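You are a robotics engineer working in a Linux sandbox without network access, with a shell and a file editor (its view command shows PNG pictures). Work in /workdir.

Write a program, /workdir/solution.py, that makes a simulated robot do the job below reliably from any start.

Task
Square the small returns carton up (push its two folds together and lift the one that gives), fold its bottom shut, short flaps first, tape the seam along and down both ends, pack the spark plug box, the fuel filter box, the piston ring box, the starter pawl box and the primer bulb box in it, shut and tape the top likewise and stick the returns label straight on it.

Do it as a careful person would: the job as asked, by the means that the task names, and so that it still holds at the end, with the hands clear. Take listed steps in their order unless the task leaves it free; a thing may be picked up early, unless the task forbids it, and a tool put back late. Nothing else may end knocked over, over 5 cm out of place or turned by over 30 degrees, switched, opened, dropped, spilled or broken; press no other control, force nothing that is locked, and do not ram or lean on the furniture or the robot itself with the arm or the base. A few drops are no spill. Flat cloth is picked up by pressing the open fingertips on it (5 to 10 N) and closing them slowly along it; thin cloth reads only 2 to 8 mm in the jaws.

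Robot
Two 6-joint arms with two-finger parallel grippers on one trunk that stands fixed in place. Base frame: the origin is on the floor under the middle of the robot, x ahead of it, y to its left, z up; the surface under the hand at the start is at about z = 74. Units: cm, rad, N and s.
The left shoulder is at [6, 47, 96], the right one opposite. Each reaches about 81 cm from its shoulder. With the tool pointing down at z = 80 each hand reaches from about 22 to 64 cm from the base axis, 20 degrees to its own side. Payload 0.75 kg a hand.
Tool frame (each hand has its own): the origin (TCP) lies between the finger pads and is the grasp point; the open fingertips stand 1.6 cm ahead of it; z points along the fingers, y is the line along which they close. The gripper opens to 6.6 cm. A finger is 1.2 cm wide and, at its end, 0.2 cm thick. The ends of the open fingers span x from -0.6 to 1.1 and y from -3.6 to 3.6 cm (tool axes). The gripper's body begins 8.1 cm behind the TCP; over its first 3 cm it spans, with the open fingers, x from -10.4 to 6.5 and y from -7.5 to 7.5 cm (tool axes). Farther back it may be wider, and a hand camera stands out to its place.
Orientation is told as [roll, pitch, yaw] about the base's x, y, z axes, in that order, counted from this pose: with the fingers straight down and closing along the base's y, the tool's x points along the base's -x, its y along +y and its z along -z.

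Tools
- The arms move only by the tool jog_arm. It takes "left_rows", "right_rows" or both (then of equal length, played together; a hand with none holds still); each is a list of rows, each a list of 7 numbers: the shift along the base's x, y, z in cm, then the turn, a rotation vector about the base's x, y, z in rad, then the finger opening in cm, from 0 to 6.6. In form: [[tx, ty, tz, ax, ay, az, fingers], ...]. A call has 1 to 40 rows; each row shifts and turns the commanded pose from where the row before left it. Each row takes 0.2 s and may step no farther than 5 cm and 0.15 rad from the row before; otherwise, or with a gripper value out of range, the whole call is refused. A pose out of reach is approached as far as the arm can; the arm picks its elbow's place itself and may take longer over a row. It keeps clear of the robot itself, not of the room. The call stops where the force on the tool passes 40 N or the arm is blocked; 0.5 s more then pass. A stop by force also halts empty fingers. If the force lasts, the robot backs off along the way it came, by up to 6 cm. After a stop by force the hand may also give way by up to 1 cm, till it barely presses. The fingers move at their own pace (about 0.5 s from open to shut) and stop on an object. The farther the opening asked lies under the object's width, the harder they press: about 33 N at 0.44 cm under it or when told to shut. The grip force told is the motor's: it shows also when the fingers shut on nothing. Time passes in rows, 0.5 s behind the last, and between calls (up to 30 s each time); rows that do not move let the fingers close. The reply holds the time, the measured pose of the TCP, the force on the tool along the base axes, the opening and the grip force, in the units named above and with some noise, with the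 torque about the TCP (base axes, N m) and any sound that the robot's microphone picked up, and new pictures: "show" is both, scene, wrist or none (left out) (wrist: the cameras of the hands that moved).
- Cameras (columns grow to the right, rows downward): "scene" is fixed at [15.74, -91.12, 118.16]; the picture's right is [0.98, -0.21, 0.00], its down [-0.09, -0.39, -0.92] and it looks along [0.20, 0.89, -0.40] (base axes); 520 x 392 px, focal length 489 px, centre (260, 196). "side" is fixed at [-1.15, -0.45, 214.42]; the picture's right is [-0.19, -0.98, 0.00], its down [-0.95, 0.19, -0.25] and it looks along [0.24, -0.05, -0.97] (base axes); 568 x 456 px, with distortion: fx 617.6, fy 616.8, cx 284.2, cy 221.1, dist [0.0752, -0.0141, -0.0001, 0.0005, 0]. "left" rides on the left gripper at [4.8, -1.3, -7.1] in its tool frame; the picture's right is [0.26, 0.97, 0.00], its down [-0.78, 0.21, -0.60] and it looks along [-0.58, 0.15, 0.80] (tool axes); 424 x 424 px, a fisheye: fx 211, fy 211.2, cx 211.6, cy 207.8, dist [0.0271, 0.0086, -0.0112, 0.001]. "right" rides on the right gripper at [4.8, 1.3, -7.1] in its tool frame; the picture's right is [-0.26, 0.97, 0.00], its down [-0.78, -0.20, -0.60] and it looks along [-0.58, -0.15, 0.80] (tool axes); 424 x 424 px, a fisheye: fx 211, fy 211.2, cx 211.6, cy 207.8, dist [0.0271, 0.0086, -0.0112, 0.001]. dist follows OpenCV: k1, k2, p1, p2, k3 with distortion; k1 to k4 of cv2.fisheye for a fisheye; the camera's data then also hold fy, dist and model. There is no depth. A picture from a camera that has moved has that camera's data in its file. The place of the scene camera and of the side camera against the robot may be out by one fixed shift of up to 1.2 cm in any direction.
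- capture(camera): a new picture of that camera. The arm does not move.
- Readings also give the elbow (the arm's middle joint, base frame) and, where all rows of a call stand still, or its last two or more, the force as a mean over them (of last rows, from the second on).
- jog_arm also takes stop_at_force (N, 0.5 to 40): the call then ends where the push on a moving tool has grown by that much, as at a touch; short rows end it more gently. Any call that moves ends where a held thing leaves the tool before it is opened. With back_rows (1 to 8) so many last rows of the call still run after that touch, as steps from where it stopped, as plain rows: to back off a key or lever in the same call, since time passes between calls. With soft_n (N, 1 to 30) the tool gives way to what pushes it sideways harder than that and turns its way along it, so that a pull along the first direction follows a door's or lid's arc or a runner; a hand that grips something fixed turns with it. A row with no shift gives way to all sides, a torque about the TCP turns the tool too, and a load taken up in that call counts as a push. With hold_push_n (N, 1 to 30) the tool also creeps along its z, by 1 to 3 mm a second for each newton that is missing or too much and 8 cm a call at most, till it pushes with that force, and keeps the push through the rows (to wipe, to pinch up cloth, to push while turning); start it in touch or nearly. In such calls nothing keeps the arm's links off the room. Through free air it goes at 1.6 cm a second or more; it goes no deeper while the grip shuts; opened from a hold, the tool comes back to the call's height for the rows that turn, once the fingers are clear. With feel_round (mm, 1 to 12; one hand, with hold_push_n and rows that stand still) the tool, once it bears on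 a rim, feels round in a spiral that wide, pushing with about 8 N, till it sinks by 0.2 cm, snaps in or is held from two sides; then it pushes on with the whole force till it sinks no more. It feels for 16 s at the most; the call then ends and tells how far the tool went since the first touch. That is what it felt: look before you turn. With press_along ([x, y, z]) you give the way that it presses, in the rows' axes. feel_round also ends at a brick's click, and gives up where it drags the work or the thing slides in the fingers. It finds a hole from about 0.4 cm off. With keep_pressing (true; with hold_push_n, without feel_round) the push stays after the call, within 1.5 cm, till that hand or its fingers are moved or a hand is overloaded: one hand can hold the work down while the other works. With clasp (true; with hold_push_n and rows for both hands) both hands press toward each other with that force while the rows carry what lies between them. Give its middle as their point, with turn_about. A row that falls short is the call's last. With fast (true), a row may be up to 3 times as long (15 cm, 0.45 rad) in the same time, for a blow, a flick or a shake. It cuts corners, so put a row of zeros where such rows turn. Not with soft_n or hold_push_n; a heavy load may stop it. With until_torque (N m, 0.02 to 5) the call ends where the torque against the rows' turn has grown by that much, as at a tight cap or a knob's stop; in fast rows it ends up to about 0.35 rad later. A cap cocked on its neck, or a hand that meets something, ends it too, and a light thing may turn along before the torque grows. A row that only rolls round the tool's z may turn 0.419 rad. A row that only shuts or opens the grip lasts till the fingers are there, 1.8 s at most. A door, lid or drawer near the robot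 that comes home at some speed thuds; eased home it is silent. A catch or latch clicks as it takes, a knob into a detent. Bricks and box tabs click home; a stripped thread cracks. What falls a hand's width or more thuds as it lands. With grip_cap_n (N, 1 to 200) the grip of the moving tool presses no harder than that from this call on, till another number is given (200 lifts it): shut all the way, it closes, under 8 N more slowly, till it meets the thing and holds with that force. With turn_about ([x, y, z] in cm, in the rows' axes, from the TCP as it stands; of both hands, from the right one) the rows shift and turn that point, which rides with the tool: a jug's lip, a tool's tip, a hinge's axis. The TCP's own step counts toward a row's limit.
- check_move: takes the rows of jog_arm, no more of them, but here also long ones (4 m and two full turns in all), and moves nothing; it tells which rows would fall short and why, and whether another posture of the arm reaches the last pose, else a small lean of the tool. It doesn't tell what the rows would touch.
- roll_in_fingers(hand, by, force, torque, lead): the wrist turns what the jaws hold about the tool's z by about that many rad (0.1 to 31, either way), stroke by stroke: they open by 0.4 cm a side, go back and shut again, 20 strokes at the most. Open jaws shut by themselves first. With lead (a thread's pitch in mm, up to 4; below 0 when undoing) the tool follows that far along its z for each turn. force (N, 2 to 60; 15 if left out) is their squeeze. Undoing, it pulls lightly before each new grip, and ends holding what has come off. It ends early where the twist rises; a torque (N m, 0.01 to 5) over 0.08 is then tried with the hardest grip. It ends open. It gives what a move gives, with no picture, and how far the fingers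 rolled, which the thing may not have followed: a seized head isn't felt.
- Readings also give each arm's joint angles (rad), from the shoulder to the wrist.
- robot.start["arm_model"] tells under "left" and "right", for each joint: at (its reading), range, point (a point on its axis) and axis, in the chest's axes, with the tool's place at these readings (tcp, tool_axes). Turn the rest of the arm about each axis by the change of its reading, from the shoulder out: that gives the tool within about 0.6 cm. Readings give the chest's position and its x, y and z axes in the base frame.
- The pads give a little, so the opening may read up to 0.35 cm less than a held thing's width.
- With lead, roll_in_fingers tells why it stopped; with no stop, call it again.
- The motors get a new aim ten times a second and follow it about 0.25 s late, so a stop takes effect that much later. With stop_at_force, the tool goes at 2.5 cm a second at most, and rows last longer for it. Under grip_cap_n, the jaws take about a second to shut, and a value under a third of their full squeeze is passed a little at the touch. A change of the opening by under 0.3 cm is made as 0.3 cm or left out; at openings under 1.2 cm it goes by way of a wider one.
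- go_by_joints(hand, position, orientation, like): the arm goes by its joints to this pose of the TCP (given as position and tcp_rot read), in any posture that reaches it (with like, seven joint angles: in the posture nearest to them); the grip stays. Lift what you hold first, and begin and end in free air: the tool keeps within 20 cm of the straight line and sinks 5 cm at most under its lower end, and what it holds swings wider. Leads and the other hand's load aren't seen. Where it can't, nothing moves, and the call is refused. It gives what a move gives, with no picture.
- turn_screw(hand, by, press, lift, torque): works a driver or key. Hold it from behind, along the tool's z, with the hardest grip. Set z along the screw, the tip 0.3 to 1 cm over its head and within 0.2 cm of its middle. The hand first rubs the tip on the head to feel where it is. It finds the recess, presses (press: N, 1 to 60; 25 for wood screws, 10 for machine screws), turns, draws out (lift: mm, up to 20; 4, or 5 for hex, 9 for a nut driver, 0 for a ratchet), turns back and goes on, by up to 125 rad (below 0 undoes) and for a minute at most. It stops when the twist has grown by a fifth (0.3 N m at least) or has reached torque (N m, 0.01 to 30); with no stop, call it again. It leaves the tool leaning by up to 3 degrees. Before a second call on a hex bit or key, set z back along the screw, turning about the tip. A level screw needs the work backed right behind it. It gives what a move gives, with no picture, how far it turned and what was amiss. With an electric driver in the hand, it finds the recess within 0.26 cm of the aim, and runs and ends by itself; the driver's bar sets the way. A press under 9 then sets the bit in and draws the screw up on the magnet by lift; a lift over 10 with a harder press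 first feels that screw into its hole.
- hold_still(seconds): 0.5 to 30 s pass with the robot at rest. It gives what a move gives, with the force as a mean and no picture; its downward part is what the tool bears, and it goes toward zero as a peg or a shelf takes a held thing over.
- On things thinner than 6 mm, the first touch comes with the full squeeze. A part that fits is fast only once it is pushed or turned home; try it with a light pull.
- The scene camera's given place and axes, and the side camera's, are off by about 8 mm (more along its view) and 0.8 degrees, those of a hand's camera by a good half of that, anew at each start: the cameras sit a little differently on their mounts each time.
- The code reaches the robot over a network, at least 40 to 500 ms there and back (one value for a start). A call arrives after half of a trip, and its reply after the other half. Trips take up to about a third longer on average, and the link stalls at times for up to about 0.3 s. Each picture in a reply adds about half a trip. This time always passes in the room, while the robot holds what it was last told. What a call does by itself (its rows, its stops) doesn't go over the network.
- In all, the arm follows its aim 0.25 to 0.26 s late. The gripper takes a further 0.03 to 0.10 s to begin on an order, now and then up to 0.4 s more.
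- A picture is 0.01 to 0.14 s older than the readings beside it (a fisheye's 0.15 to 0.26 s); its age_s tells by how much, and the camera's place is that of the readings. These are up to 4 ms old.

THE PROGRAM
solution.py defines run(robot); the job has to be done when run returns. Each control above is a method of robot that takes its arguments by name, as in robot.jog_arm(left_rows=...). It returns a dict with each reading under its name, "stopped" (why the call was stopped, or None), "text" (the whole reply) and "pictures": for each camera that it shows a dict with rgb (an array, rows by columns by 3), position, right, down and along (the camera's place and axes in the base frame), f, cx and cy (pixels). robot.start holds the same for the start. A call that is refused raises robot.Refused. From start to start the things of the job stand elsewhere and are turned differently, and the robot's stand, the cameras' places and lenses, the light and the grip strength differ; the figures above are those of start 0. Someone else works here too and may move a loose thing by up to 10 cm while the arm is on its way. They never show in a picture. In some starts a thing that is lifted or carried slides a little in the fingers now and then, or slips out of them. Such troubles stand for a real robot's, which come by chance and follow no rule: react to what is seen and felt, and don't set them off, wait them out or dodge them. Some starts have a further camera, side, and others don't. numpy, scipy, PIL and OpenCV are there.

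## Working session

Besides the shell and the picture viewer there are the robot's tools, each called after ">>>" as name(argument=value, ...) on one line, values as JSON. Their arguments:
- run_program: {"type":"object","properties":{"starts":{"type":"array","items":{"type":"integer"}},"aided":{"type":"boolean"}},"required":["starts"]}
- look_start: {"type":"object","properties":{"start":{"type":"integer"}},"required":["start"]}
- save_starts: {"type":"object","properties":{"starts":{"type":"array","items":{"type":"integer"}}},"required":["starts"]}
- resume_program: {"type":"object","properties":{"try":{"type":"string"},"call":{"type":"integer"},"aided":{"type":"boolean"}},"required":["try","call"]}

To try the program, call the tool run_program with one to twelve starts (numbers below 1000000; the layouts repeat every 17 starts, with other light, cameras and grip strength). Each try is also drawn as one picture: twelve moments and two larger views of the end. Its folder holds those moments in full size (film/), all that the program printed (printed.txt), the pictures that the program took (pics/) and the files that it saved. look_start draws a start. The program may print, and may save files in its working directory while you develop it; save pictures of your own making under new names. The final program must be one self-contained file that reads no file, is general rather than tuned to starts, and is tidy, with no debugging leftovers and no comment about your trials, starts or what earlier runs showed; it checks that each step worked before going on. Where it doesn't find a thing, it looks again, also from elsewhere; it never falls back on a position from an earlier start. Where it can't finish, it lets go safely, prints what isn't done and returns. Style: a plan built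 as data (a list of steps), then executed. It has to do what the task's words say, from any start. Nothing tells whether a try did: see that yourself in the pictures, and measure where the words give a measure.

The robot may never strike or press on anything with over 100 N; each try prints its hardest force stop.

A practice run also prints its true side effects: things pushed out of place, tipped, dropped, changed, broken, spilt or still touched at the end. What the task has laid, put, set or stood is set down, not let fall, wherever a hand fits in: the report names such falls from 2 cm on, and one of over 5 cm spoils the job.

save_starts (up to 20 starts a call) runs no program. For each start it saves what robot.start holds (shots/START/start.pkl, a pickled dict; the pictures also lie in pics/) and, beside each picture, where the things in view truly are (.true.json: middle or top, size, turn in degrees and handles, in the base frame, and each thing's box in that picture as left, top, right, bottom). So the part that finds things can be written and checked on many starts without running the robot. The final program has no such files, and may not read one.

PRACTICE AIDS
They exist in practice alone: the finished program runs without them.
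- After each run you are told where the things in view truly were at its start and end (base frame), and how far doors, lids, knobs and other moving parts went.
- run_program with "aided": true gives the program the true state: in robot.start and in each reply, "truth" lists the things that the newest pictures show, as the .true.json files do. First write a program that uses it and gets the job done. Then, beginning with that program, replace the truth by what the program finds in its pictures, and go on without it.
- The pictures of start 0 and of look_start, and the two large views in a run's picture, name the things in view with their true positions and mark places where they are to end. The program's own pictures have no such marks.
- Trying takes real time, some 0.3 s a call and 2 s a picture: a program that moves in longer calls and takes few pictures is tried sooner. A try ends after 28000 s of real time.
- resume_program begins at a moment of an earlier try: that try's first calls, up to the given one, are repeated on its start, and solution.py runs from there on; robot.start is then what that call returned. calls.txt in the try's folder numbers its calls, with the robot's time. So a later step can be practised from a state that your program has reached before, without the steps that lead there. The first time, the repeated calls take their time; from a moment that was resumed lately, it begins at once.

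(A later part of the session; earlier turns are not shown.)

```bash
cd /workdir && ls && wc -l src/*.py && cat mk.sh dry.sh
```

```text
__pycache__
dev
dry.sh
mk.sh
mock.py
mont.py
pics
runs
shots
solution.py
src
src_061
src_063
start0
state
t1.py
t10.py
t11.py
t12.py
t13.py
t14.py
t15.py
t16.py
t17.py
t18.py
t2.py
t20.py
t21.py
t22.py
t23.py
t24.py
t25.py
t26.py
t27.py
t28.py
t3.py
t30.py
t31.py
t4.py
t5.py
t6.py
t7.py
t8.py
t9.py
tools_sheet.py
v1.py
v2.py
v3.py
v4.py
v5.py
v6.py
v7.py
v8.py
view
zoom.py
   154 src/a_geometry.py
   394 src/b_arms.py
    86 src/c_carton.py
   175 src/d1_camera.py
   290 src/d2_fit.py
   154 src/d3_eyes.py
   867 src/e_steps.py
    81 src/f_plan.py
  2201 total
#!/bin/bash
# ./mk.sh STOP [TRACE] [TRUE_GUN] [extra files]: the practice build
stop=$1; trace=${2:-0}; gun=${3:-0}; shift 3
cat src/[a-f]*.py "$@" dev/aid.py > solution.py
echo "STOP, TRACE, TRUE_GUN = '$stop', $trace, $gun" >> solution.py
for l in ${@:-1 2 3 4 5 6 7 8 9 10 11}; do echo $l; done | xargs -P 2 -I{} sh -c 'echo "{}: $(python mock.py {} 2>&1 | tail -4 | sed -E "s/[a-z0-9]+\[lim1\.[0-9]\] //g")"'
```

```bash
cd /workdir && cat src/a_geometry.py src/b_arms.py
```

```text
import collections
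import copy
import itertools
import math
import re

import cv2
import numpy as np
from scipy.optimize import least_squares, minimize
from scipy.spatial.transform import Rotation

# ---------------------------------------------------------------- geometry

EX, EY, EZ = np.eye(3)
TABLE, MAT = 74.0, 74.2


class Failed(Exception):
    """A step could not be done."""


class Stopped(Failed):
    """The robot broke a move off."""


def vec(*values):
    return np.array(values, float)


def norm(v):
    return float(np.linalg.norm(v))


def unit(v):
    return np.asarray(v, float) / norm(v)


def sind(deg):
    return math.sin(math.radians(deg))


def cosd(deg):
    return math.cos(math.radians(deg))


def wrap(deg, period=360):
    return (deg + period / 2) % period - period / 2


def heading(deg):
    return vec(cosd(deg), sind(deg), 0)


def azimuth(v):
    return math.degrees(math.atan2(v[1], v[0]))


def turned(rotvec):
    return Rotation.from_rotvec(rotvec).as_matrix()


def rot(axis, deg):
    return turned(unit(axis) * math.radians(deg))


def rotvec(R):
    return Rotation.from_matrix(R).as_rotvec()


def tool(z, x=None, y=None):
    """Tool axes with the fingers along z and its x (camera side) or y (closing line) as near as can be to the one given."""
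    z = unit(z)
    y = np.cross(z, x) if y is None else np.asarray(y, float)
    y = unit(y - z * (y @ z))
    return np.column_stack([np.cross(y, z), y, z])


def leaning(toward, deg):
    """The direction that points down and by so many degrees toward a level direction."""
    return -EZ * cosd(deg) + toward * sind(deg)


def between(a, b, t):
    return a[0] + (b[0] - a[0]) * t, turned(rotvec(b[1] @ a[1].T) * t) @ a[1]


class Solid:
    """A box with its middle, its axes (columns) and its size."""

    def __init__(self, middle, axes, size):
        self.p, self.R, self.half = np.asarray(middle, float), np.asarray(axes, float), np.asarray(size, float) / 2

    def distance(self, points):
        d = np.abs((points - self.p) @ self.R) - self.half
        return np.linalg.norm(np.maximum(d, 0), axis=-1) + np.minimum(d.max(-1), 0)

    def hides(self, eye, points, short=0.3):
        """Which of the points lie behind this box as seen from the eye."""
        o, d = (eye - self.p) @ self.R, (points - eye) @ self.R
        d = np.where(np.abs(d) < 1e-9, 1e-9, d)
        a, b = (-self.half - o) / d, (self.half - o) / d
        enter, leave = np.minimum(a, b).max(-1), np.maximum(a, b).min(-1)
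        return (enter < leave) & (leave > 0) & (enter < 1 - short / np.linalg.norm(d, axis=-1))

    def outline(self):
        return self.half[:2] * np.array([(1, 1), (-1, 1), (-1, -1), (1, -1)])

    def corners(self):
        return self.p + np.array([(*corner, z) for corner in self.outline() for z in (-self.half[2], self.half[2])]) @ self.R.T

    def marks(self, eye, spacing):
        """Points on the edges that face the eye (in halves of the size) and each one's direction, in the solid's own axes."""
        e, h, corners = (eye - self.p) @ self.R, self.half[2], self.outline()
        onward = np.roll(corners, -1, 0)
        facing = ((onward - corners)[:, ::-1] * vec(1, -1) * (e[:2] - corners)).sum(1) > 0
        thick, lines = self.half.min() > 0.3, []
        for a, b, side, before in zip(corners, onward, facing, np.roll(facing, 1)):
            lines += [((*a, s * h), (*b, s * h)) for s in (-1, 1) if side != (s * e[2] > h) or side and thick]
            lines += [((*a, -h), (*a, h))] * int(side != before or side and thick and len(corners) == 4)
        a, b = np.reshape(lines, (-1, 2, 3)).transpose(1, 0, 2)
        lengths = np.linalg.norm(b - a, axis=1)
        counts = np.ceil(lengths / spacing - 0.3).astype(int)
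        shares = np.array([(k + 0.5) / n for n in counts for k in range(n)])
        a, b, lengths = (np.repeat(v, counts, axis=0) for v in (a, b, lengths))
        return (a + (b - a) * shares[:, None]) / self.half, (b - a) / lengths[:, None]


class Drum(Solid):
    """A cylinder along the z of its axes."""

    def outline(self):
        return self.half[0] * np.array([heading(a)[:2] for a in range(0, 360, 15)])

    def distance(self, points):
        q = (points - self.p) @ self.R
        return np.maximum(np.hypot(q[..., 0], q[..., 1]) - self.half[0], np.abs(q[..., 2]) - self.half[2])

    def hides(self, eye, points, short=0.3):
        return Solid(self.p, self.R, self.half * vec(1.6, 1.6, 2)).hides(eye, points, short)


class Blade(Solid):
    """A thin plate that tapers to one corner."""

    def outline(self):
        return self.half[:2] * np.array([(-1, -0.48), (1, -1), (0.16, 1), (-1, 0.95)])

    def hides(self, eye, points, short=0.3):
        o, d, corners = (eye - self.p) @ self.R, (points - eye) @ self.R, self.outline()
        at = o[:2] - o[2] * d[:, :2] / np.where(np.abs(d[:, 2:]) < 1e-9, 1e-9, d[:, 2:])
        inward = (np.roll(corners, -1, 0) - corners)[:, ::-1] * vec(-1, 1)
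        return super().hides(eye, points, short) & (((at[:, None] - corners) * inward).sum(-1) > 0).all(1)


# ---------------------------------------------------------------- arms

HANDS = ('left', 'right')
SIDE = {'left': -1, 'right': 1}
OPEN = 6.6
UPPER, BEND, FORE, WRIST = math.hypot(30, 6), math.atan2(6, 30), 30.0, 20.0
LOW = vec(-3.05, -1.80, 0.06, -3.05, -1.82, -3.05)
HIGH = vec(3.05, 1.21, 3.08, 3.05, 2.18, 3.05)
FRICTION = np.radians([0.16, 0.48, 0.11, 0.17, 0.25, 0.14])  # how far each joint trails its aim
LOADED = np.radians([0, 0.082, 0.082, 0, 0, 0])  # and how much farther for each N m on it
SAG = np.radians([0, 0.188, 0.094, 0.5, 0.4, 0.9])  # how far each N m bends it
BIAS = vec(0.018, 0.02, 0.025, 0.03, 0.03, 0.03)  # the most, in rad, that each may be left off besides
STRAIGHT = 0.13  # rad: a wrist bent by less counts as straight
TIP = vec(0.3, 0, 1.6)  # the point between the fingertips, from the TCP: every pose below is that of this point
DOWN = np.diag([-1.0, 1.0, -1.0])
EMPTY = 0.0, np.zeros(3)
# How far an arm's build is likely to be off: its joints' zeros, its camera's turn and place, its foot's tilt and place, its links' lengths.
FLAWS = np.r_[np.radians([1.2, 0.5, 0.5, 4, 4, 4]), np.radians([0.4] * 3), [0.5] * 3, np.radians([0.3] * 2), 0.5, 0.3, 0.3, 0.15, 0.15]


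def about_z(a):
    c, s = math.cos(a), math.sin(a)
    return np.array([[c, -s, 0], [s, c, 0], [0, 0, 1.0]])


def about_y(a):
    c, s = math.cos(a), math.sin(a)
    return np.array([[c, 0, s], [0, 1.0, 0], [-s, 0, c]])


def shoulder(hand):
    return vec(6, -47 * SIDE[hand], 96)


def hand_for(place):
    return 'left' if place[1] > 0 else 'right'


def links(hand, q):
    """Elbow, wrist and tool axes at these joint angles."""
    s = SIDE[hand]
    waist = about_z(s * q[0])
    elbow = shoulder(hand) + UPPER * (waist @ about_y(q[1] + BEND))[:, 2]
    fore = waist @ about_y(q[1] + q[2])
    return elbow, elbow + FORE * fore[:, 2], fore @ about_z(s * q[3]) @ about_y(q[4]) @ about_z(s * q[5])


def forward(hand, q):
    _, wrist, R = links(hand, q)
    return wrist + R @ (TIP + WRIST * EZ), R


def inverse(hand, p, R, near=None, bent=False):
    """Joint angles for a pose, and the margin to the nearest limit (below zero: out of reach).
    The wrist is bent forward, or back if so asked, or whichever is nearer to the angles given."""
    s = SIDE[hand]
    w = p - R @ (TIP + WRIST * EZ) - shoulder(hand)
    spare = (UPPER + FORE - 0.6 - norm(w)) / 10
    d = min(max(norm(w), 5), UPPER + FORE - 0.3)
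    waist = math.atan2(w[1], w[0])
    lean = math.atan2(math.hypot(w[0], w[1]), w[2])
    upper = lean - math.acos((UPPER ** 2 + d * d - FORE ** 2) / (2 * UPPER * d)) - BEND
    fore = lean + math.acos((FORE ** 2 + d * d - UPPER ** 2) / (2 * FORE * d))
    M = (about_z(waist) @ about_y(fore)).T @ R
    pitch = math.acos(np.clip(M[2, 2], -1, 1))
    roll, spin = s * math.atan2(M[1, 2], M[0, 2]), s * math.atan2(M[2, 1], -M[2, 0])
    q = vec(s * waist, upper, fore - upper, roll, pitch, spin)
    flipped = vec(*q[:3], wrap(roll + math.pi, math.tau), -pitch, wrap(spin + math.pi, math.tau))
    if bent or near is not None and np.abs(flipped - near).sum() < np.abs(q - near).sum():
        q = flipped
    return q, min(spare, (q - LOW).min(), (HIGH - q).min())


def within_reach(hand, p, R):
    """The pose, with the tool leaned away from its shoulder as far as the arm's length asks."""
    for _ in range(20):
        w = p - R @ (TIP + WRIST * EZ) - shoulder(hand)
        if norm(w) < 58.5:
            break
        R = turned(unit(np.cross(R[:, 2], w)) * (norm(w) - 58.45) / 22) @ R
    return p, R


def weight_moments(hand, q, load):
    """What the arm's own weight and its load (kg, and where in the hand) do to each joint, in N m."""
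    s, top = SIDE[hand], shoulder(hand)
    elbow, wrist, R = links(hand, q)
    level = about_z(s * q[0])[:, 1]
    fore = (wrist - elbow) / FORE
    axes = (s * EZ, level, level, s * fore, rot(fore, s * math.degrees(q[3])) @ level, s * R[:, 2])
    masses = ((0.8, (top + elbow) / 2, 2), (0.85, (elbow + wrist) / 2, 3), (0.9, wrist + R @ vec(-1.5, 0, 9), 6),
              (load[0], wrist + R @ (TIP + WRIST * EZ + load[1]), 6))
    return vec(*(sum(np.cross(at - pivot, -0.098 * mass * EZ) @ axis for mass, at, last in masses if j < last)
                 for j, (pivot, axis) in enumerate(zip((top, top, elbow, elbow, wrist, wrist), axes))))


def hand_points(opening):
    """Points on the outside of a hand, in tool axes from the point between its fingertips."""
    points = []
    for back in (0, 0.7, 1.5, 2.5, 3.5, 4.5, 5.5, 7.3, 9.2):
        half, thick = min(0.6 + 0.37 * back, 3.2), min(0.2 + 0.39 * back, 2.3)
        points += [(x * half, s * (opening / 2 + y * thick), -back) for x in (-1, 0, 1) for y in (0, 1) for s in (-1, 1)]
    points += [(x * (3.0 - 0.12 * abs(y)) - 0.3, y, z) for x in (-1, 0, 1) for y in np.linspace(-7.7, 7.7, 9) for z in (-9.4, -12.5)]
    points += [(x, y, z) for x, z in ((4, -8.6), (5.4, -8.1), (6.3, -9.3), (5.2, -10.6)) for y in (-2.2, 0, 2.2)]
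    points += [(x, y, z) for x, z in ((-5.5, -13), (-7, -12), (-8.6, -11.2), (-10.2, -11.6), (-11.2, -13.8), (-7.5, -16)) for y in (-2.3, 0, 2.3)]
    points += [(x, y, z) for x in (-3, 2.6) for y in (-2.8, 2.8) for z in (-15, -18, -21.6, -24)]
    return np.array(points, float)


def arm_solids(hand, q, opening):
    elbow, wrist, R = links(hand, q)
    parts = (((0, 0, -1.5), (3, opening + 2, 3)), ((0, 0, -6), (6, opening + 4.6, 6.4)), ((-0.3, 0, -10.9), (6, 15.4, 3.3)),
             ((4.6, 0, -9.4), (3.6, 4.6, 2.8)), ((-8, 0, -13.6), (6.4, 4.6, 4.8)), ((-0.3, 0, -18.5), (6, 6, 12)))
    solids = [Solid(wrist + R @ (TIP + WRIST * EZ + middle), R, size) for middle, size in parts]
    level = about_z(SIDE[hand] * q[0])[:, 1]
    return solids + [Solid((a + b) / 2, tool(b - a, y=level), (7, 7, norm(b - a) + 4)) for a, b in ((shoulder(hand), elbow), (elbow, wrist))]


def clearance(hand, qs, outline, solids):
    """For each set of joint angles, the least distance from the hand's outline and the forearm to the solids."""
    points = []
    for q in qs:
        elbow, wrist, R = links(hand, q)
        points.append(np.vstack([wrist + (outline + TIP + WRIST * EZ) @ R.T, np.linspace(elbow, wrist, 6)]))
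    radius = np.r_[np.zeros(len(outline)), np.full(6, 3.5)]
    return np.min([(solid.distance(np.array(points)) - radius).min(1) for solid in solids], axis=0)


class Arm:
    """One arm: its flaws, what it was last told, and where it truly is."""

    def __init__(self, hand, reply):
        self.hand = hand
        self.calibrate(np.zeros(len(FLAWS)))
        self.bias = np.zeros(6)
        self.lead = np.zeros(6)
        self.load = EMPTY
        self.cargo = np.zeros((0, 3))
        self.adrift = False
        self.grip = OPEN
        self.read(reply)
        self.rest()
        self.sent = forward(hand, self.joints - SAG * weight_moments(hand, self.joints, EMPTY))

    def read(self, reply):
        hand = self.hand
        R = Rotation.from_euler('xyz', reply[hand + '_tcp_rot']).as_matrix() @ DOWN
        self.told = np.array(reply[hand + '_position'], float) + R @ TIP, R
        self.joints = np.delete(np.array(reply[hand + '_joint angles'], float), 2)
        self.force = np.array(reply[hand + '_contact_force'], float)
        self.opening = reply[hand + '_opening']

    def calibrate(self, flaws):
        self.offset, self.mount, tilt, self.foot, self.longer = np.split(flaws, (6, 12, 14, 17))
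        self.tilt = turned((*tilt, 0))

    def adopt(self, flaws):
        """Goes on from where it is with newly learnt flaws."""
        sent = self.sent
        self.calibrate(flaws)
        self.rest()
        self.sent = sent

    def pose_at(self, q):
        """The hand's true pose at these true joint angles."""
        top, (elbow, wrist, R) = shoulder(self.hand), links(self.hand, q)
        reach = (elbow - top) * (1 + self.longer[0] / UPPER) + (wrist - elbow) * (1 + self.longer[1] / FORE) + R @ (TIP + WRIST * EZ)
        return top + self.foot + self.tilt @ reach, self.tilt @ R

    def joints_for(self, p, R, near=None, bent=False):
        q = inverse(self.hand, p, R, near, bent)[0]
        return inverse(self.hand, p + forward(self.hand, q)[0] - self.pose_at(q)[0], self.tilt.T @ R, near, bent)

    @property
    def pose(self):
        (p, R), (a, A), (b, B) = self.told, forward(self.hand, self.joints), self.pose_at(self.joints + self.offset)
        return p + b - a, B @ A.T @ R

    @property
    def error(self):
        return self.pose[0] - self.aim[0]

    def rest(self):
        """Take the arm's aim to be where it is, as the robot does after a stop."""
        self.sent, self.aim, self.q = self.told, self.pose, self.joints + self.offset
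        self.driven = self.q - self.bias

    def learn(self):
        """In free air, what is left between the aim and the hand is allowed for from now on."""
        if norm(self.error) > 1.8:
            raise Stopped('the %s hand is held up by something' % self.hand)
        self.bias = np.clip(self.bias + self.joints + self.offset - self.q, -BIAS, BIAS)

    def ease(self, q):
        """How far, in rad, these true joint angles keep from the joints' limits and from a straight wrist."""
        readings = q - self.offset
        return min((readings - LOW).min(), (HIGH - readings).min(), abs(readings[4]) - 0.2)

    def command(self, q):
        """The joint angles to ask for in order to get these true ones, with friction and sag allowed for."""
        self.aim, self.q = self.pose_at(q), q
        driven, moments = q - self.bias, weight_moments(self.hand, q, self.load)
        band = 0.92 * (FRICTION + LOADED * np.abs(moments))
        self.lead, self.driven = np.clip(self.lead + 12 * (driven - self.driven), -band, band), driven
        return np.clip(driven - self.offset + self.lead - SAG * moments, LOW, HIGH)

    def row_to(self, q, grip):
        """The row that takes the hand to these true joint angles, and whether it gets there."""
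        self.grip = grip
        p, R = forward(self.hand, self.command(q))
        tcp = self.sent[0] - self.sent[1] @ TIP
        shift, turn = p - R @ TIP - tcp, rotvec(R @ self.sent[1].T)
        share = min(1, 4.9 / (norm(shift) + 1e-9), 0.148 / (norm(turn) + 1e-9))
        R = turned(turn * share) @ self.sent[1]
        self.sent = tcp + shift * share + R @ TIP, R
        return [round(float(v), 5) for v in (*shift * share, *turn * share, grip)], share == 1


class Hands:
    """Moves both arms along true poses."""

    def __init__(self, robot, obstacles):
        self.robot, self.obstacles = robot, obstacles
        self.arms = {hand: Arm(hand, robot.start) for hand in HANDS}
        self.sounds = []

    def __getitem__(self, hand):
        return self.arms[hand]

    def call(self, name, **arguments):
        try:
            reply = getattr(self.robot, name)(**arguments)
        except self.robot.Refused as refusal:
            raise Failed(str(refusal))
        if 'left_tcp_rot' in reply:
            for arm in self.arms.values():
                arm.read(reply)
        self.sounds += [word for line in re.findall('heard: (.*)', reply['text']) for word in re.findall('[a-z]+', line)]
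        return reply

    def heard(self, sound):
        """How often this sound has been heard since it was last asked for."""
        heard, self.sounds = self.sounds.count(sound), [other for other in self.sounds if other != sound]
        return heard

    def play(self, tracks, wait=0):
        """Runs tracks: for each hand a list of joint angles, each with an opening."""
        rows, before = [], {hand: self[hand].q for hand in tracks}
        for k in range(max(map(len, tracks.values()))):
            goal = {hand: track[min(k, len(track) - 1)] for hand, track in tracks.items()}
            n = max(self.rows_between(hand, before[hand], q, 4.4, 0.13) for hand, (q, _) in goal.items())
            rows += [{hand: (before[hand] + (q - before[hand]) * (i + 1) / n, grip) for hand, (q, grip) in goal.items()} for i in range(n)]
            before = {hand: q for hand, (q, _) in goal.items()}
        rows += rows[-1:] * wait
        while rows:
            straight = lambda row: [hand for hand, (q, _) in row.items() if abs(q[4] - self[hand].offset[4]) < STRAIGHT]
            # With a straight wrist a pose does not tell its joints apart, so that stretch is done by the joints.
            beyond = next((k for k, row in enumerate(rows) if not straight(row)), len(rows) - 1)
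            if straight(rows[0]) and all([self.by_joints(hand, q) for hand, (q, _) in rows[beyond].items()]):
                rows = rows[beyond:]
            part = {hand + '_rows': [] for hand in tracks}
            for _ in range(40):
                steps = {hand: self[hand].row_to(*rows[0][hand]) for hand in tracks}
                for hand, (row, _) in steps.items():
                    part[hand + '_rows'].append(row)
                if all(there for _, there in steps.values()):
                    rows.pop(0)
                if not rows or straight(rows[0]):
                    break
            reply = self.call('jog_arm', show='none', **part)
            astray = [hand for hand in tracks if np.abs(self[hand].joints + self[hand].offset - self[hand].q).max() > 0.5]
            if reply['stopped'] or astray or 'out of reach' in reply['text']:
                for hand, arm in self.arms.items():
                    if not self.by_joints(hand, arm.joints + arm.offset if hand in tracks else arm.q):
                        arm.rest()
                        arm.adrift = True
                raise Stopped(reply['stopped'] or 'the arm fell short')

    def by_joints(self, hand, q):
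        """The robot's own move by its joints, which also settles what the arm was last told. Tells whether the robot took it."""
        arm = copy.copy(self[hand])
        joints = arm.command(q)
        p, R = forward(hand, joints)
        try:
            self.call('go_by_joints', hand=hand, position=(p - R @ TIP).tolist(), like=np.insert(joints, 2, 0).tolist(),
                      orientation=Rotation.from_matrix(R @ DOWN).as_euler('xyz').tolist())
        except Failed:
            return False
        self[hand].command(q)
        self[hand].sent, self[hand].adrift = (p, R), False
        return True

    @staticmethod
    def rows_between(hand, a, b, step, turn):
        poses = [forward(hand, a + (b - a) * t) for t in np.linspace(0, 1, 5)]
        longest = max(max(norm(u[0] - v[0]) / step, norm(rotvec(u[1] @ v[1].T)) / turn) for u, v in zip(poses, poses[1:]))
        return max(1, math.ceil(max(4 * longest, np.abs(b - a).max() / 0.25) - 1e-6))

    def move(self, step=3.0, turn=0.11, wait=0, **paths):
        """Straight lines through the waypoints (position, axes, opening) of each hand; what is left out stays."""
        paths = {hand: path if isinstance(path, list) else [path] for hand, path in paths.items()}
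        at = {hand: (*self[hand].aim, self[hand].grip) for hand in paths}
        q = {hand: self[hand].q for hand in paths}
        tracks = {hand: [] for hand in paths}
        for k in range(max(map(len, paths.values()))):
            to = {}
            for hand, path in paths.items():
                point = (*path[min(k, len(path) - 1)], None, None, None)
                to[hand] = tuple(old if new is None else new for old, new in zip(at[hand], point))
            n = max(1, *(math.ceil(max(norm(to[h][0] - at[h][0]) / step, norm(rotvec(to[h][1] @ at[h][1].T)) / turn) - 1e-6) for h in paths))
            for hand in paths:
                for i in range(n):
                    q[hand] = self.solve(hand, between(at[hand], to[hand], (i + 1) / n), q[hand])
                    tracks[hand].append((q[hand], to[hand][2]))
            at = to
        self.play(tracks, wait)

    def follow(self, poses, **options):
        """Both hands through a list of waypoints, each of which names the hands."""
        self.move(**{hand: [pose[hand] for pose in poses] for hand in poses[0]}, **options)

    def shift(self, step=3.0, **shifts):
        self.move(step=step, **{hand: (self[hand].aim[0] + shift,) for hand, shift in shifts.items()})

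    def solve(self, hand, pose, near):
        q, margin = self[hand].joints_for(*pose, near)
        if margin < -0.15 or np.abs(q - near).max() > 2.0:
            raise Failed('the %s hand cannot get there' % hand)
        return q

    def room(self, route, grips, solids):
        """By how much a route of joint angles keeps more than its due distance from the solids and from the other arm."""
        samples = {hand: [self[hand].q] for hand in HANDS}
        for a, b in zip(route, route[1:]):
            n = max(self.rows_between(hand, a[hand], b[hand], 3, 0.2) for hand in a)
            for hand in HANDS:
                samples[hand] += list(np.linspace(a[hand], b[hand], n + 1)[1:]) if hand in a else [self[hand].q] * n
        spare = 9
        for hand, other in (HANDS, HANDS[::-1]):
            if hand in grips:
                qs, outline = samples[hand], np.vstack([hand_points(grips[hand])[::2], self[hand].cargo])
                gaps = np.minimum(clearance(hand, qs, outline, solids), [
                    clearance(hand, [q], outline, arm_solids(other, o, grips.get(other, self[other].grip)))[0] for q, o in zip(qs, samples[other])])
                steps = np.arange(len(qs))
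                due = np.minimum(3, np.minimum(gaps[0] + 0.3 * steps, gaps[-1] + 0.3 * steps[::-1]))
                strain = max(weight_moments(hand, q, self[hand].load)[1] for q in qs[1:-1] or qs)
                spare = min(spare, (gaps - due).min(), 12.5 - strain)
        return spare

    def swing(self, bent=False, **goals):
        """A move through free air, evenly in all joints, by a detour where something is in the way."""
        grips = {hand: goal[2] if len(goal) > 2 else self[hand].grip for hand, goal in goals.items()}
        start, end = {hand: self[hand].q for hand in goals}, {hand: self[hand].joints_for(*goal[:2], bent=bent)[0] for hand, goal in goals.items()}
        solids, rng = self.obstacles(), np.random.default_rng(0)

        def raised(qs, up):
            poses = {hand: forward(hand, q) for hand, q in qs.items()}
            return {hand: np.clip(inverse(hand, *within_reach(hand, p + up * EZ, R), qs[hand])[0], LOW + 0.1, HIGH - 0.1) for hand, (p, R) in poses.items()}

        def routes():
            yield start, end
            for up in (5, 10, 16):
                yield start, raised(start, up), raised(end, up), end
            for k in range(60):
                a, b = raised(start, rng.uniform(0, 12)), raised(end, rng.uniform(0, 12))
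                via = {hand: (a[hand] + b[hand]) / 2 + rng.normal(vec(-0.5, -0.5, -0.3, 0, 0, 0)) * (0.15 + k / 150) for hand in goals}
                yield start, a, {hand: np.clip(q, LOW + 0.1, HIGH - 0.1) for hand, q in via.items()}, b, end

        best = -99, None
        for route in routes():
            best = max(best, (self.room(route, grips, solids), route), key=lambda pair: pair[0])
            if best[0] > -0.5:
                break
        if best[0] < -2.5:
            raise Failed('there is no way for the %s hand' % ' and '.join(goals))
        self.play({hand: [(qs[hand], grips[hand]) for qs in best[1][1:]] for hand in goals}, 1)
        for hand in goals:
            if self[hand].adrift:
                self.by_joints(hand, self[hand].q)
            self[hand].learn()

    def settle(self, tolerance=0.15, **goals):
        """A move that ends in free air, with what the soft joints leave over taken out."""
        hands = [hand for hand in HANDS if hand in goals]
        self.move(wait=1, **goals)
        for _ in range(3):
            hands = [hand for hand in hands if norm(self[hand].error) > tolerance]
            if not hands:
                break
            for hand in hands:
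                self[hand].learn()
            self.move(wait=1, **{hand: () for hand in hands})
```

```bash
cd /workdir && cat src/c_carton.py src/d1_camera.py
```

```text
# ---------------------------------------------------------------- the carton

LONG, SHORT, BOARD = 22.0, 15.0, 0.35  # inside measures and the board's thickness
HINGE = {'long': 5.03, 'short': 4.68}  # from the middle to the flaps' hinges
FLAP = 7.55
RIM = HINGE['long'] + BOARD / 2
FLOOR = MAT + 2 * BOARD  # the height of its floor when it stands upright
WALLS = ('front', 'right', 'back', 'left')


class Carton:
    """The carton's middle, its axes (x along the front wall to its left, y from the front wall inward, z from bottom to top),
    the angle between the front and right walls (0 flat, 90 square) and each flap's angle (0 in line with its wall, 90 shut)."""

    def __init__(self, p, R, angle=90.0):
        self.p, self.R, self.angle = p, R, angle
        self.flaps = {(wall, end): 0.0 for wall in WALLS for end in (-1, 1)}

    def wall(self, name):
        """The middle of a wall's inner face, its outward normal, its level direction and its width."""
        long, short = self.R[:, 0], self.R @ vec(-cosd(self.angle), sind(self.angle), 0)
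        along, across, width, depth = (long, short, LONG, SHORT) if name in ('front', 'back') else (short, long, SHORT, LONG)
        across = across * (1 if name in ('back', 'left') else -1)
        out = np.cross(self.R[:, 2], along)
        return self.p + across * depth / 2, out * np.sign(out @ across), along, width

    def flap(self, name, end, angle=None):
        """The middle of a flap's hinge, the way from it to the free edge, and the flap's outward normal."""
        middle, out, _, width = self.wall(name)
        angle = self.flaps[name, end] if angle is None else angle
        up = end * self.R[:, 2]
        hinge = middle + out * BOARD / 2 + up * HINGE['long' if width == LONG else 'short']
        return hinge, up * cosd(angle) - out * sind(angle), out * cosd(angle) + up * sind(angle)

    @property
    def seam(self):
        return unit(self.R[:, 0] * vec(1, 1, 0))

    @property
    def across(self):
        """The level direction square to the seam, away from the robot."""
        return np.cross(self.seam, EZ)

    @property
    def up(self):
        """The end that is uppermost: -1 for the bottom, 1 for the top."""
        return 1 if self.R[2, 2] > 0 else -1

    @property
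    def top(self):
        return self.p + RIM * EZ

    def facing(self, seam):
        """The same carton, which looks alike from both sides, with its walls named so that its seam runs about this way."""
        if self.seam @ heading(seam) > 0:
            return self
        other = Carton(self.p, self.R * vec(-1, -1, 1), self.angle)
        other.flaps = {(WALLS[WALLS.index(wall) - 2], end): angle for (wall, end), angle in self.flaps.items()}
        return other

    def long_wall(self, hand):
        """The long wall on this hand's side."""
        return 'front' if (hand == 'left') == (self.up > 0) else 'back'

    def panels(self):
        solids = {}
        for name in WALLS:
            middle, out, along, width = self.wall(name)
            height = 2 * HINGE['long' if width == LONG else 'short']
            solids[name] = Solid(middle + out * BOARD / 2, np.column_stack([along, self.R[:, 2], out]), (width, height, BOARD))
            for end in (-1, 1):
                hinge, way, normal = self.flap(name, end)
                solids[name, end] = Solid(hinge + way * FLAP / 2, np.column_stack([along, way, normal]), (width - 0.5, FLAP, BOARD))
        return solids


# ---------------------------------------------------------------- the other things

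# The tape gun's axes: toward its nose, toward the side where the tape runs, and up as it lies on the table.
ROLLER, ROLLER_RADIUS, GUN_HALF = vec(14.2, -5.1, 0), 1.15, 2.9
GUN_GRASP, GUN_WIDTH, GUN_MASS = vec(-6.0, -1.7, -1.9), 2.2, 0.45
HANDLE, ROLL, ROLL_RADIUS = vec(-8.74, -1.77, 0.05), vec(3.65, 0.95, 0.15), 5.42
BOXES = {'spark plug box': (8.8, 2.6, 2.6), 'fuel filter box': (7.5, 3.8, 3.4), 'piston ring box': (5.2, 5.2, 2.0),
         'starter pawl box': (6.4, 4.2, 2.4), 'primer bulb box': (4.2, 4.0, 3.2)}
LABEL, FEEDER_TOP, PINCH = (11.4, 7.6), 81.5, 1.5

# ---------------------------------------------------------------- the hands' cameras

MAT_HALF, MAT_GRID = vec(16, 21), 2.0


def sample(image, pixels):
    """The image's values at these pixels (column, row); zero outside it."""
    flat = np.clip(pixels.reshape(-1, 2), -9, 999).astype(np.float32)
    rows = np.vstack([flat, np.zeros((1024 - len(flat) % 1024, 2), np.float32)]).reshape(-1, 1024, 2)
    values = cv2.remap(image, rows, None, cv2.INTER_LINEAR).reshape(-1, *image.shape[2:])
    return values[:len(flat)].reshape(pixels.shape[:-1] + image.shape[2:])


def ramp(value, zero, one):
    return np.clip((value - zero) / (one - zero), 0, 1)


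def shades(tone):
    """From the logarithms of red, green and blue: how light a colour is, how red against green, and how yellow against blue."""
    r, g, b = np.moveaxis(tone, -1, 0)
    return (r + g + b) / 3, r - g, g - b


class View:
    """A picture of a hand's fisheye camera, and where that camera truly was."""

    def __init__(self, arm, other, picture):
        self.arm, self.other = copy.copy(arm), copy.copy(other)
        rgb = cv2.GaussianBlur(picture['rgb'].astype(np.float32), (0, 0), 0.6) + 10
        self.tone = np.log(rgb)
        self.slopes = [cv2.Sobel(rgb, -1, *order, scale=1 / 8) for order in ((1, 0), (0, 1))]
        self.focal, self.centre, self.dist = vec(picture['f'], picture['fy']), vec(picture['cx'], picture['cy']), np.array(picture['dist'])
        p, R = arm.told
        axes = Rotation.from_matrix(np.column_stack([picture['right'], picture['down'], picture['along']])).as_matrix()
        self.seat = R.T @ (picture['position'] - p), R.T @ axes
        self.place()
        self.mask()

    def place(self):
        (p, R), mount = self.arm.pose, self.arm.mount
        self.p, self.R = p + R @ (self.seat[0] + mount[3:]), R @ turned(mount[:3]) @ self.seat[1]

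    def stretch(self, angle):
        k, square = self.dist, angle * angle
        return 1 + square * (k[0] + square * (k[1] + square * (k[2] + square * k[3])))

    def project(self, points):
        q = (points - self.p) @ self.R
        aside = np.hypot(q[..., 0], q[..., 1]) + 1e-9
        angle = np.minimum(np.arctan2(aside, q[..., 2]), 1.5)
        return q[..., :2] * (angle * self.stretch(angle) / aside)[..., None] * self.focal + self.centre

    def rays(self, pixels):
        m = (pixels - self.centre) / self.focal
        radius = angle = np.linalg.norm(m, axis=-1, keepdims=True) + 1e-9
        for _ in range(4):
            angle = radius / self.stretch(angle)
        return np.concatenate([m / radius * np.sin(angle), np.cos(angle)], -1) @ self.R.T

    def on_level(self, pixels, z):
        """Where these pixels' rays come down to a height."""
        rays = self.rays(pixels)
        return self.p + rays * ((z - self.p[2]) / np.minimum(rays[..., 2:], -0.02))

    def normals(self, points, along):
        """For points on lines: their pixels, and the picture's direction square to each line."""
        pixels = self.project(points)
        t = self.project(points + 0.05 * along) - pixels
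        return pixels, t[..., ::-1] * vec(-1, 1) / (np.linalg.norm(t, axis=-1, keepdims=True) + 1e-9)

    def blank(self, points):
        """Leaves out of the picture what a convex thing with these points covers."""
        points = points[(points - self.p) @ self.R[:, 2] > 0]
        if len(points):
            hull = cv2.convexHull(self.project(points).astype(np.int32))
            cv2.fillConvexPoly(self.clear, hull, 0)
            cv2.polylines(self.clear, [hull], True, 0, 11)

    def mask(self):
        """Marks what is clear to see: all but the picture's rim, the hand's own fingers and the other arm."""
        self.clear = np.zeros(self.tone.shape[:2], np.float32)
        cv2.circle(self.clear, self.centre.astype(int), int(1.08 * self.focal[0]), 1, -1)
        self.clear[[0, -1]] = self.clear[:, [0, -1]] = 0
        (p, R), other, fingers = self.arm.pose, self.other, hand_points(self.arm.opening + 0.01)[:108]
        for side in (-1, 1):
            self.blank(p + fingers[fingers[:, 1] * side > 0] @ R.T)
        for solid in arm_solids(other.hand, other.joints + other.offset, other.opening):
            self.blank(solid.corners())


def is_mat(tone):
    light, red, yellow = shades(tone)
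    return ramp(red, -0.1, -0.25) * ramp(yellow, -0.1, 0) * ramp(light, 3.2, 3.6)


def is_warm(tone):
    light, red, _ = shades(tone)
    return ramp(red, 0, 0.06) * ramp(light, 3.9, 4.2)


def mat_outline(view):
    """Pixels on the edge of the green in a picture, and a step outward from each."""
    green = cv2.GaussianBlur(cv2.morphologyEx(is_mat(view.tone), cv2.MORPH_CLOSE, np.ones((5, 5))), (0, 0), 2)
    pixels = np.vstack([np.zeros((0, 1, 2))] + [c for c in cv2.findContours(np.uint8(green > 0.5), cv2.RETR_LIST, cv2.CHAIN_APPROX_NONE)[0] if len(c) > 60])[::4, 0]
    out = np.column_stack([sample(green, pixels - d) - sample(green, pixels + d) for d in np.eye(2)])
    out /= np.linalg.norm(out, axis=1, keepdims=True) + 1e-9
    keep = (is_warm(sample(view.tone, pixels + 4 * out)) > 0.5) & (sample(view.clear, pixels + 4 * out) > 0.9)
    return pixels[keep], out[keep]


def mat_edges(view, outline, middle):
    """Pairs the outline's pixels with the mat's four edges: points from the mat's middle, their pixels and the picture's normals there."""
    pixels, out = outline
    at = view.on_level(pixels, MAT) - middle
    along = view.on_level(pixels + out[:, ::-1] * vec(-1, 1), MAT) - middle - at
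    across = np.abs(along[:, 1::-1]) > 0.95 * np.linalg.norm(along, axis=1, keepdims=True)
    outward = (view.on_level(pixels + out, MAT) - middle - at)[:, :2] * at[:, :2] > 0
    keep = (across & outward & (np.abs(np.abs(at[:, :2]) - MAT_HALF) < 12) & (np.abs(at[:, 1::-1]) < MAT_HALF[::-1] + 8)).any(1)
    at[:, :2] = np.where(across, np.sign(at[:, :2]) * MAT_HALF, at[:, :2])
    return at[keep], pixels[keep], view.normals(at[keep] + middle, along[keep])[1]


def mat_lines(view, middle, reach):
    """Finds the mat's printed lines and its edges near where they should be, and tells them like mat_edges."""
    points, ways = [], []
    for k, way in enumerate((EX, EY)):
        for a in np.arange(-MAT_HALF[k], MAT_HALF[k] + 0.1, MAT_GRID):
            row = [a * way + b * (EX + EY - way) for b in np.arange(1 - MAT_HALF[1 - k], MAT_HALF[1 - k], MAT_GRID)]
            points, ways = points + row, ways + [way * (1 if a > 0 else -1)] * len(row)
    points, ways, steps = np.array(points), np.array(ways), np.linspace(-reach - 0.3, reach + 0.3, 21)
    along, rim = np.cross(EZ, ways), (np.abs(points[:, :2]) == MAT_HALF).any(1)
    pixels = view.project(middle + points[:, None, None] + steps[:, None, None] * ways[:, None, None] + vec(-0.45, -0.15, 0.15, 0.45)[:, None] * along[:, None, None])
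    tone = sample(view.tone, pixels).mean(2)
    light, green = np.exp(tone[..., :2]).mean(2), is_mat(tone)
    response = np.where(rim[:, None], np.gradient(light, axis=1), light - (light[:, :1] + light[:, -1:]) / 2)
    best = response[:, 1:-1].argmax(1) + 1
    a, b, c = np.take_along_axis(response, best[:, None] + (-1, 0, 1), 1).T
    shift = steps[best] + (steps[1] - steps[0]) * np.clip((a - c) / (2 * (a - 2 * b + c) - 1e-9), -1, 1)
    keep = (b > 4) & (green[:, 0] > 0.8) & np.where(rim, is_warm(tone[:, -1]) > 0.8, (green[:, -1] > 0.8) & (green.min(1) > 0.1))
    keep &= (sample(view.clear, pixels).min((1, 2)) > 0.9) & (np.linalg.norm(pixels[:, 0, 0] - pixels[:, -1, 0], axis=1) > 7 * (reach + 0.3))
    return points[keep], *view.normals(middle + points[keep] + shift[keep, None] * ways[keep], along[keep])


def calibrate(views):
    """From pictures of the mat: each arm's flaws, the mat's middle, and how well they fit in pixels."""
    spread = np.r_[FLAWS, FLAWS, 8, 8]
    outlines = [mat_outline(view) for view in views]
    guess = np.median(np.vstack([view.on_level(pixels, MAT) for view, (pixels, _) in zip(views, outlines)]), axis=0)

    def apply(x):
        flaws = dict(zip(HANDS, (x * spread)[:-2].reshape(2, -1)))
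        for view in views:
            view.arm.calibrate(flaws[view.arm.hand])
            view.place()
        return flaws, guess + vec(*(x * spread)[-2:], 0)

    def misfits(x):
        middle = apply(x)[1]
        return np.concatenate([((view.project(at + middle) - pixels) * normals).sum(1) for view, (at, pixels, normals) in zip(views, pairs)])

    x = np.zeros(len(spread))
    for scale, reach in ((30, 0), (15, 0), (8, 0), (4, 0), (2, 0), (1.5, 0), (1.5, 0.6), (1, 0.5), (0.6, 0.4), (0.6, 0.4)):
        middle = apply(x)[1]
        pairs = [mat_lines(view, middle, reach) if reach else mat_edges(view, outline, middle) for view, outline in zip(views, outlines)]
        J = np.column_stack([misfits(x + 1e-3 * d) for d in np.eye(len(x))])
        r, step = misfits(x), np.zeros(len(x))
        J = (J - r[:, None]) / 1e-3
        for _ in range(8):
            weights = 0.2 / (scale ** 2 + (r + J @ step) ** 2)
            step = -np.linalg.solve(J.T @ (J * weights[:, None]) + np.eye(len(x)), J.T @ (r * weights) + x)
        x = x + step
    r = misfits(x)
    return *apply(x), np.median(np.abs(r)) if len(r) > 500 else 9.0
```

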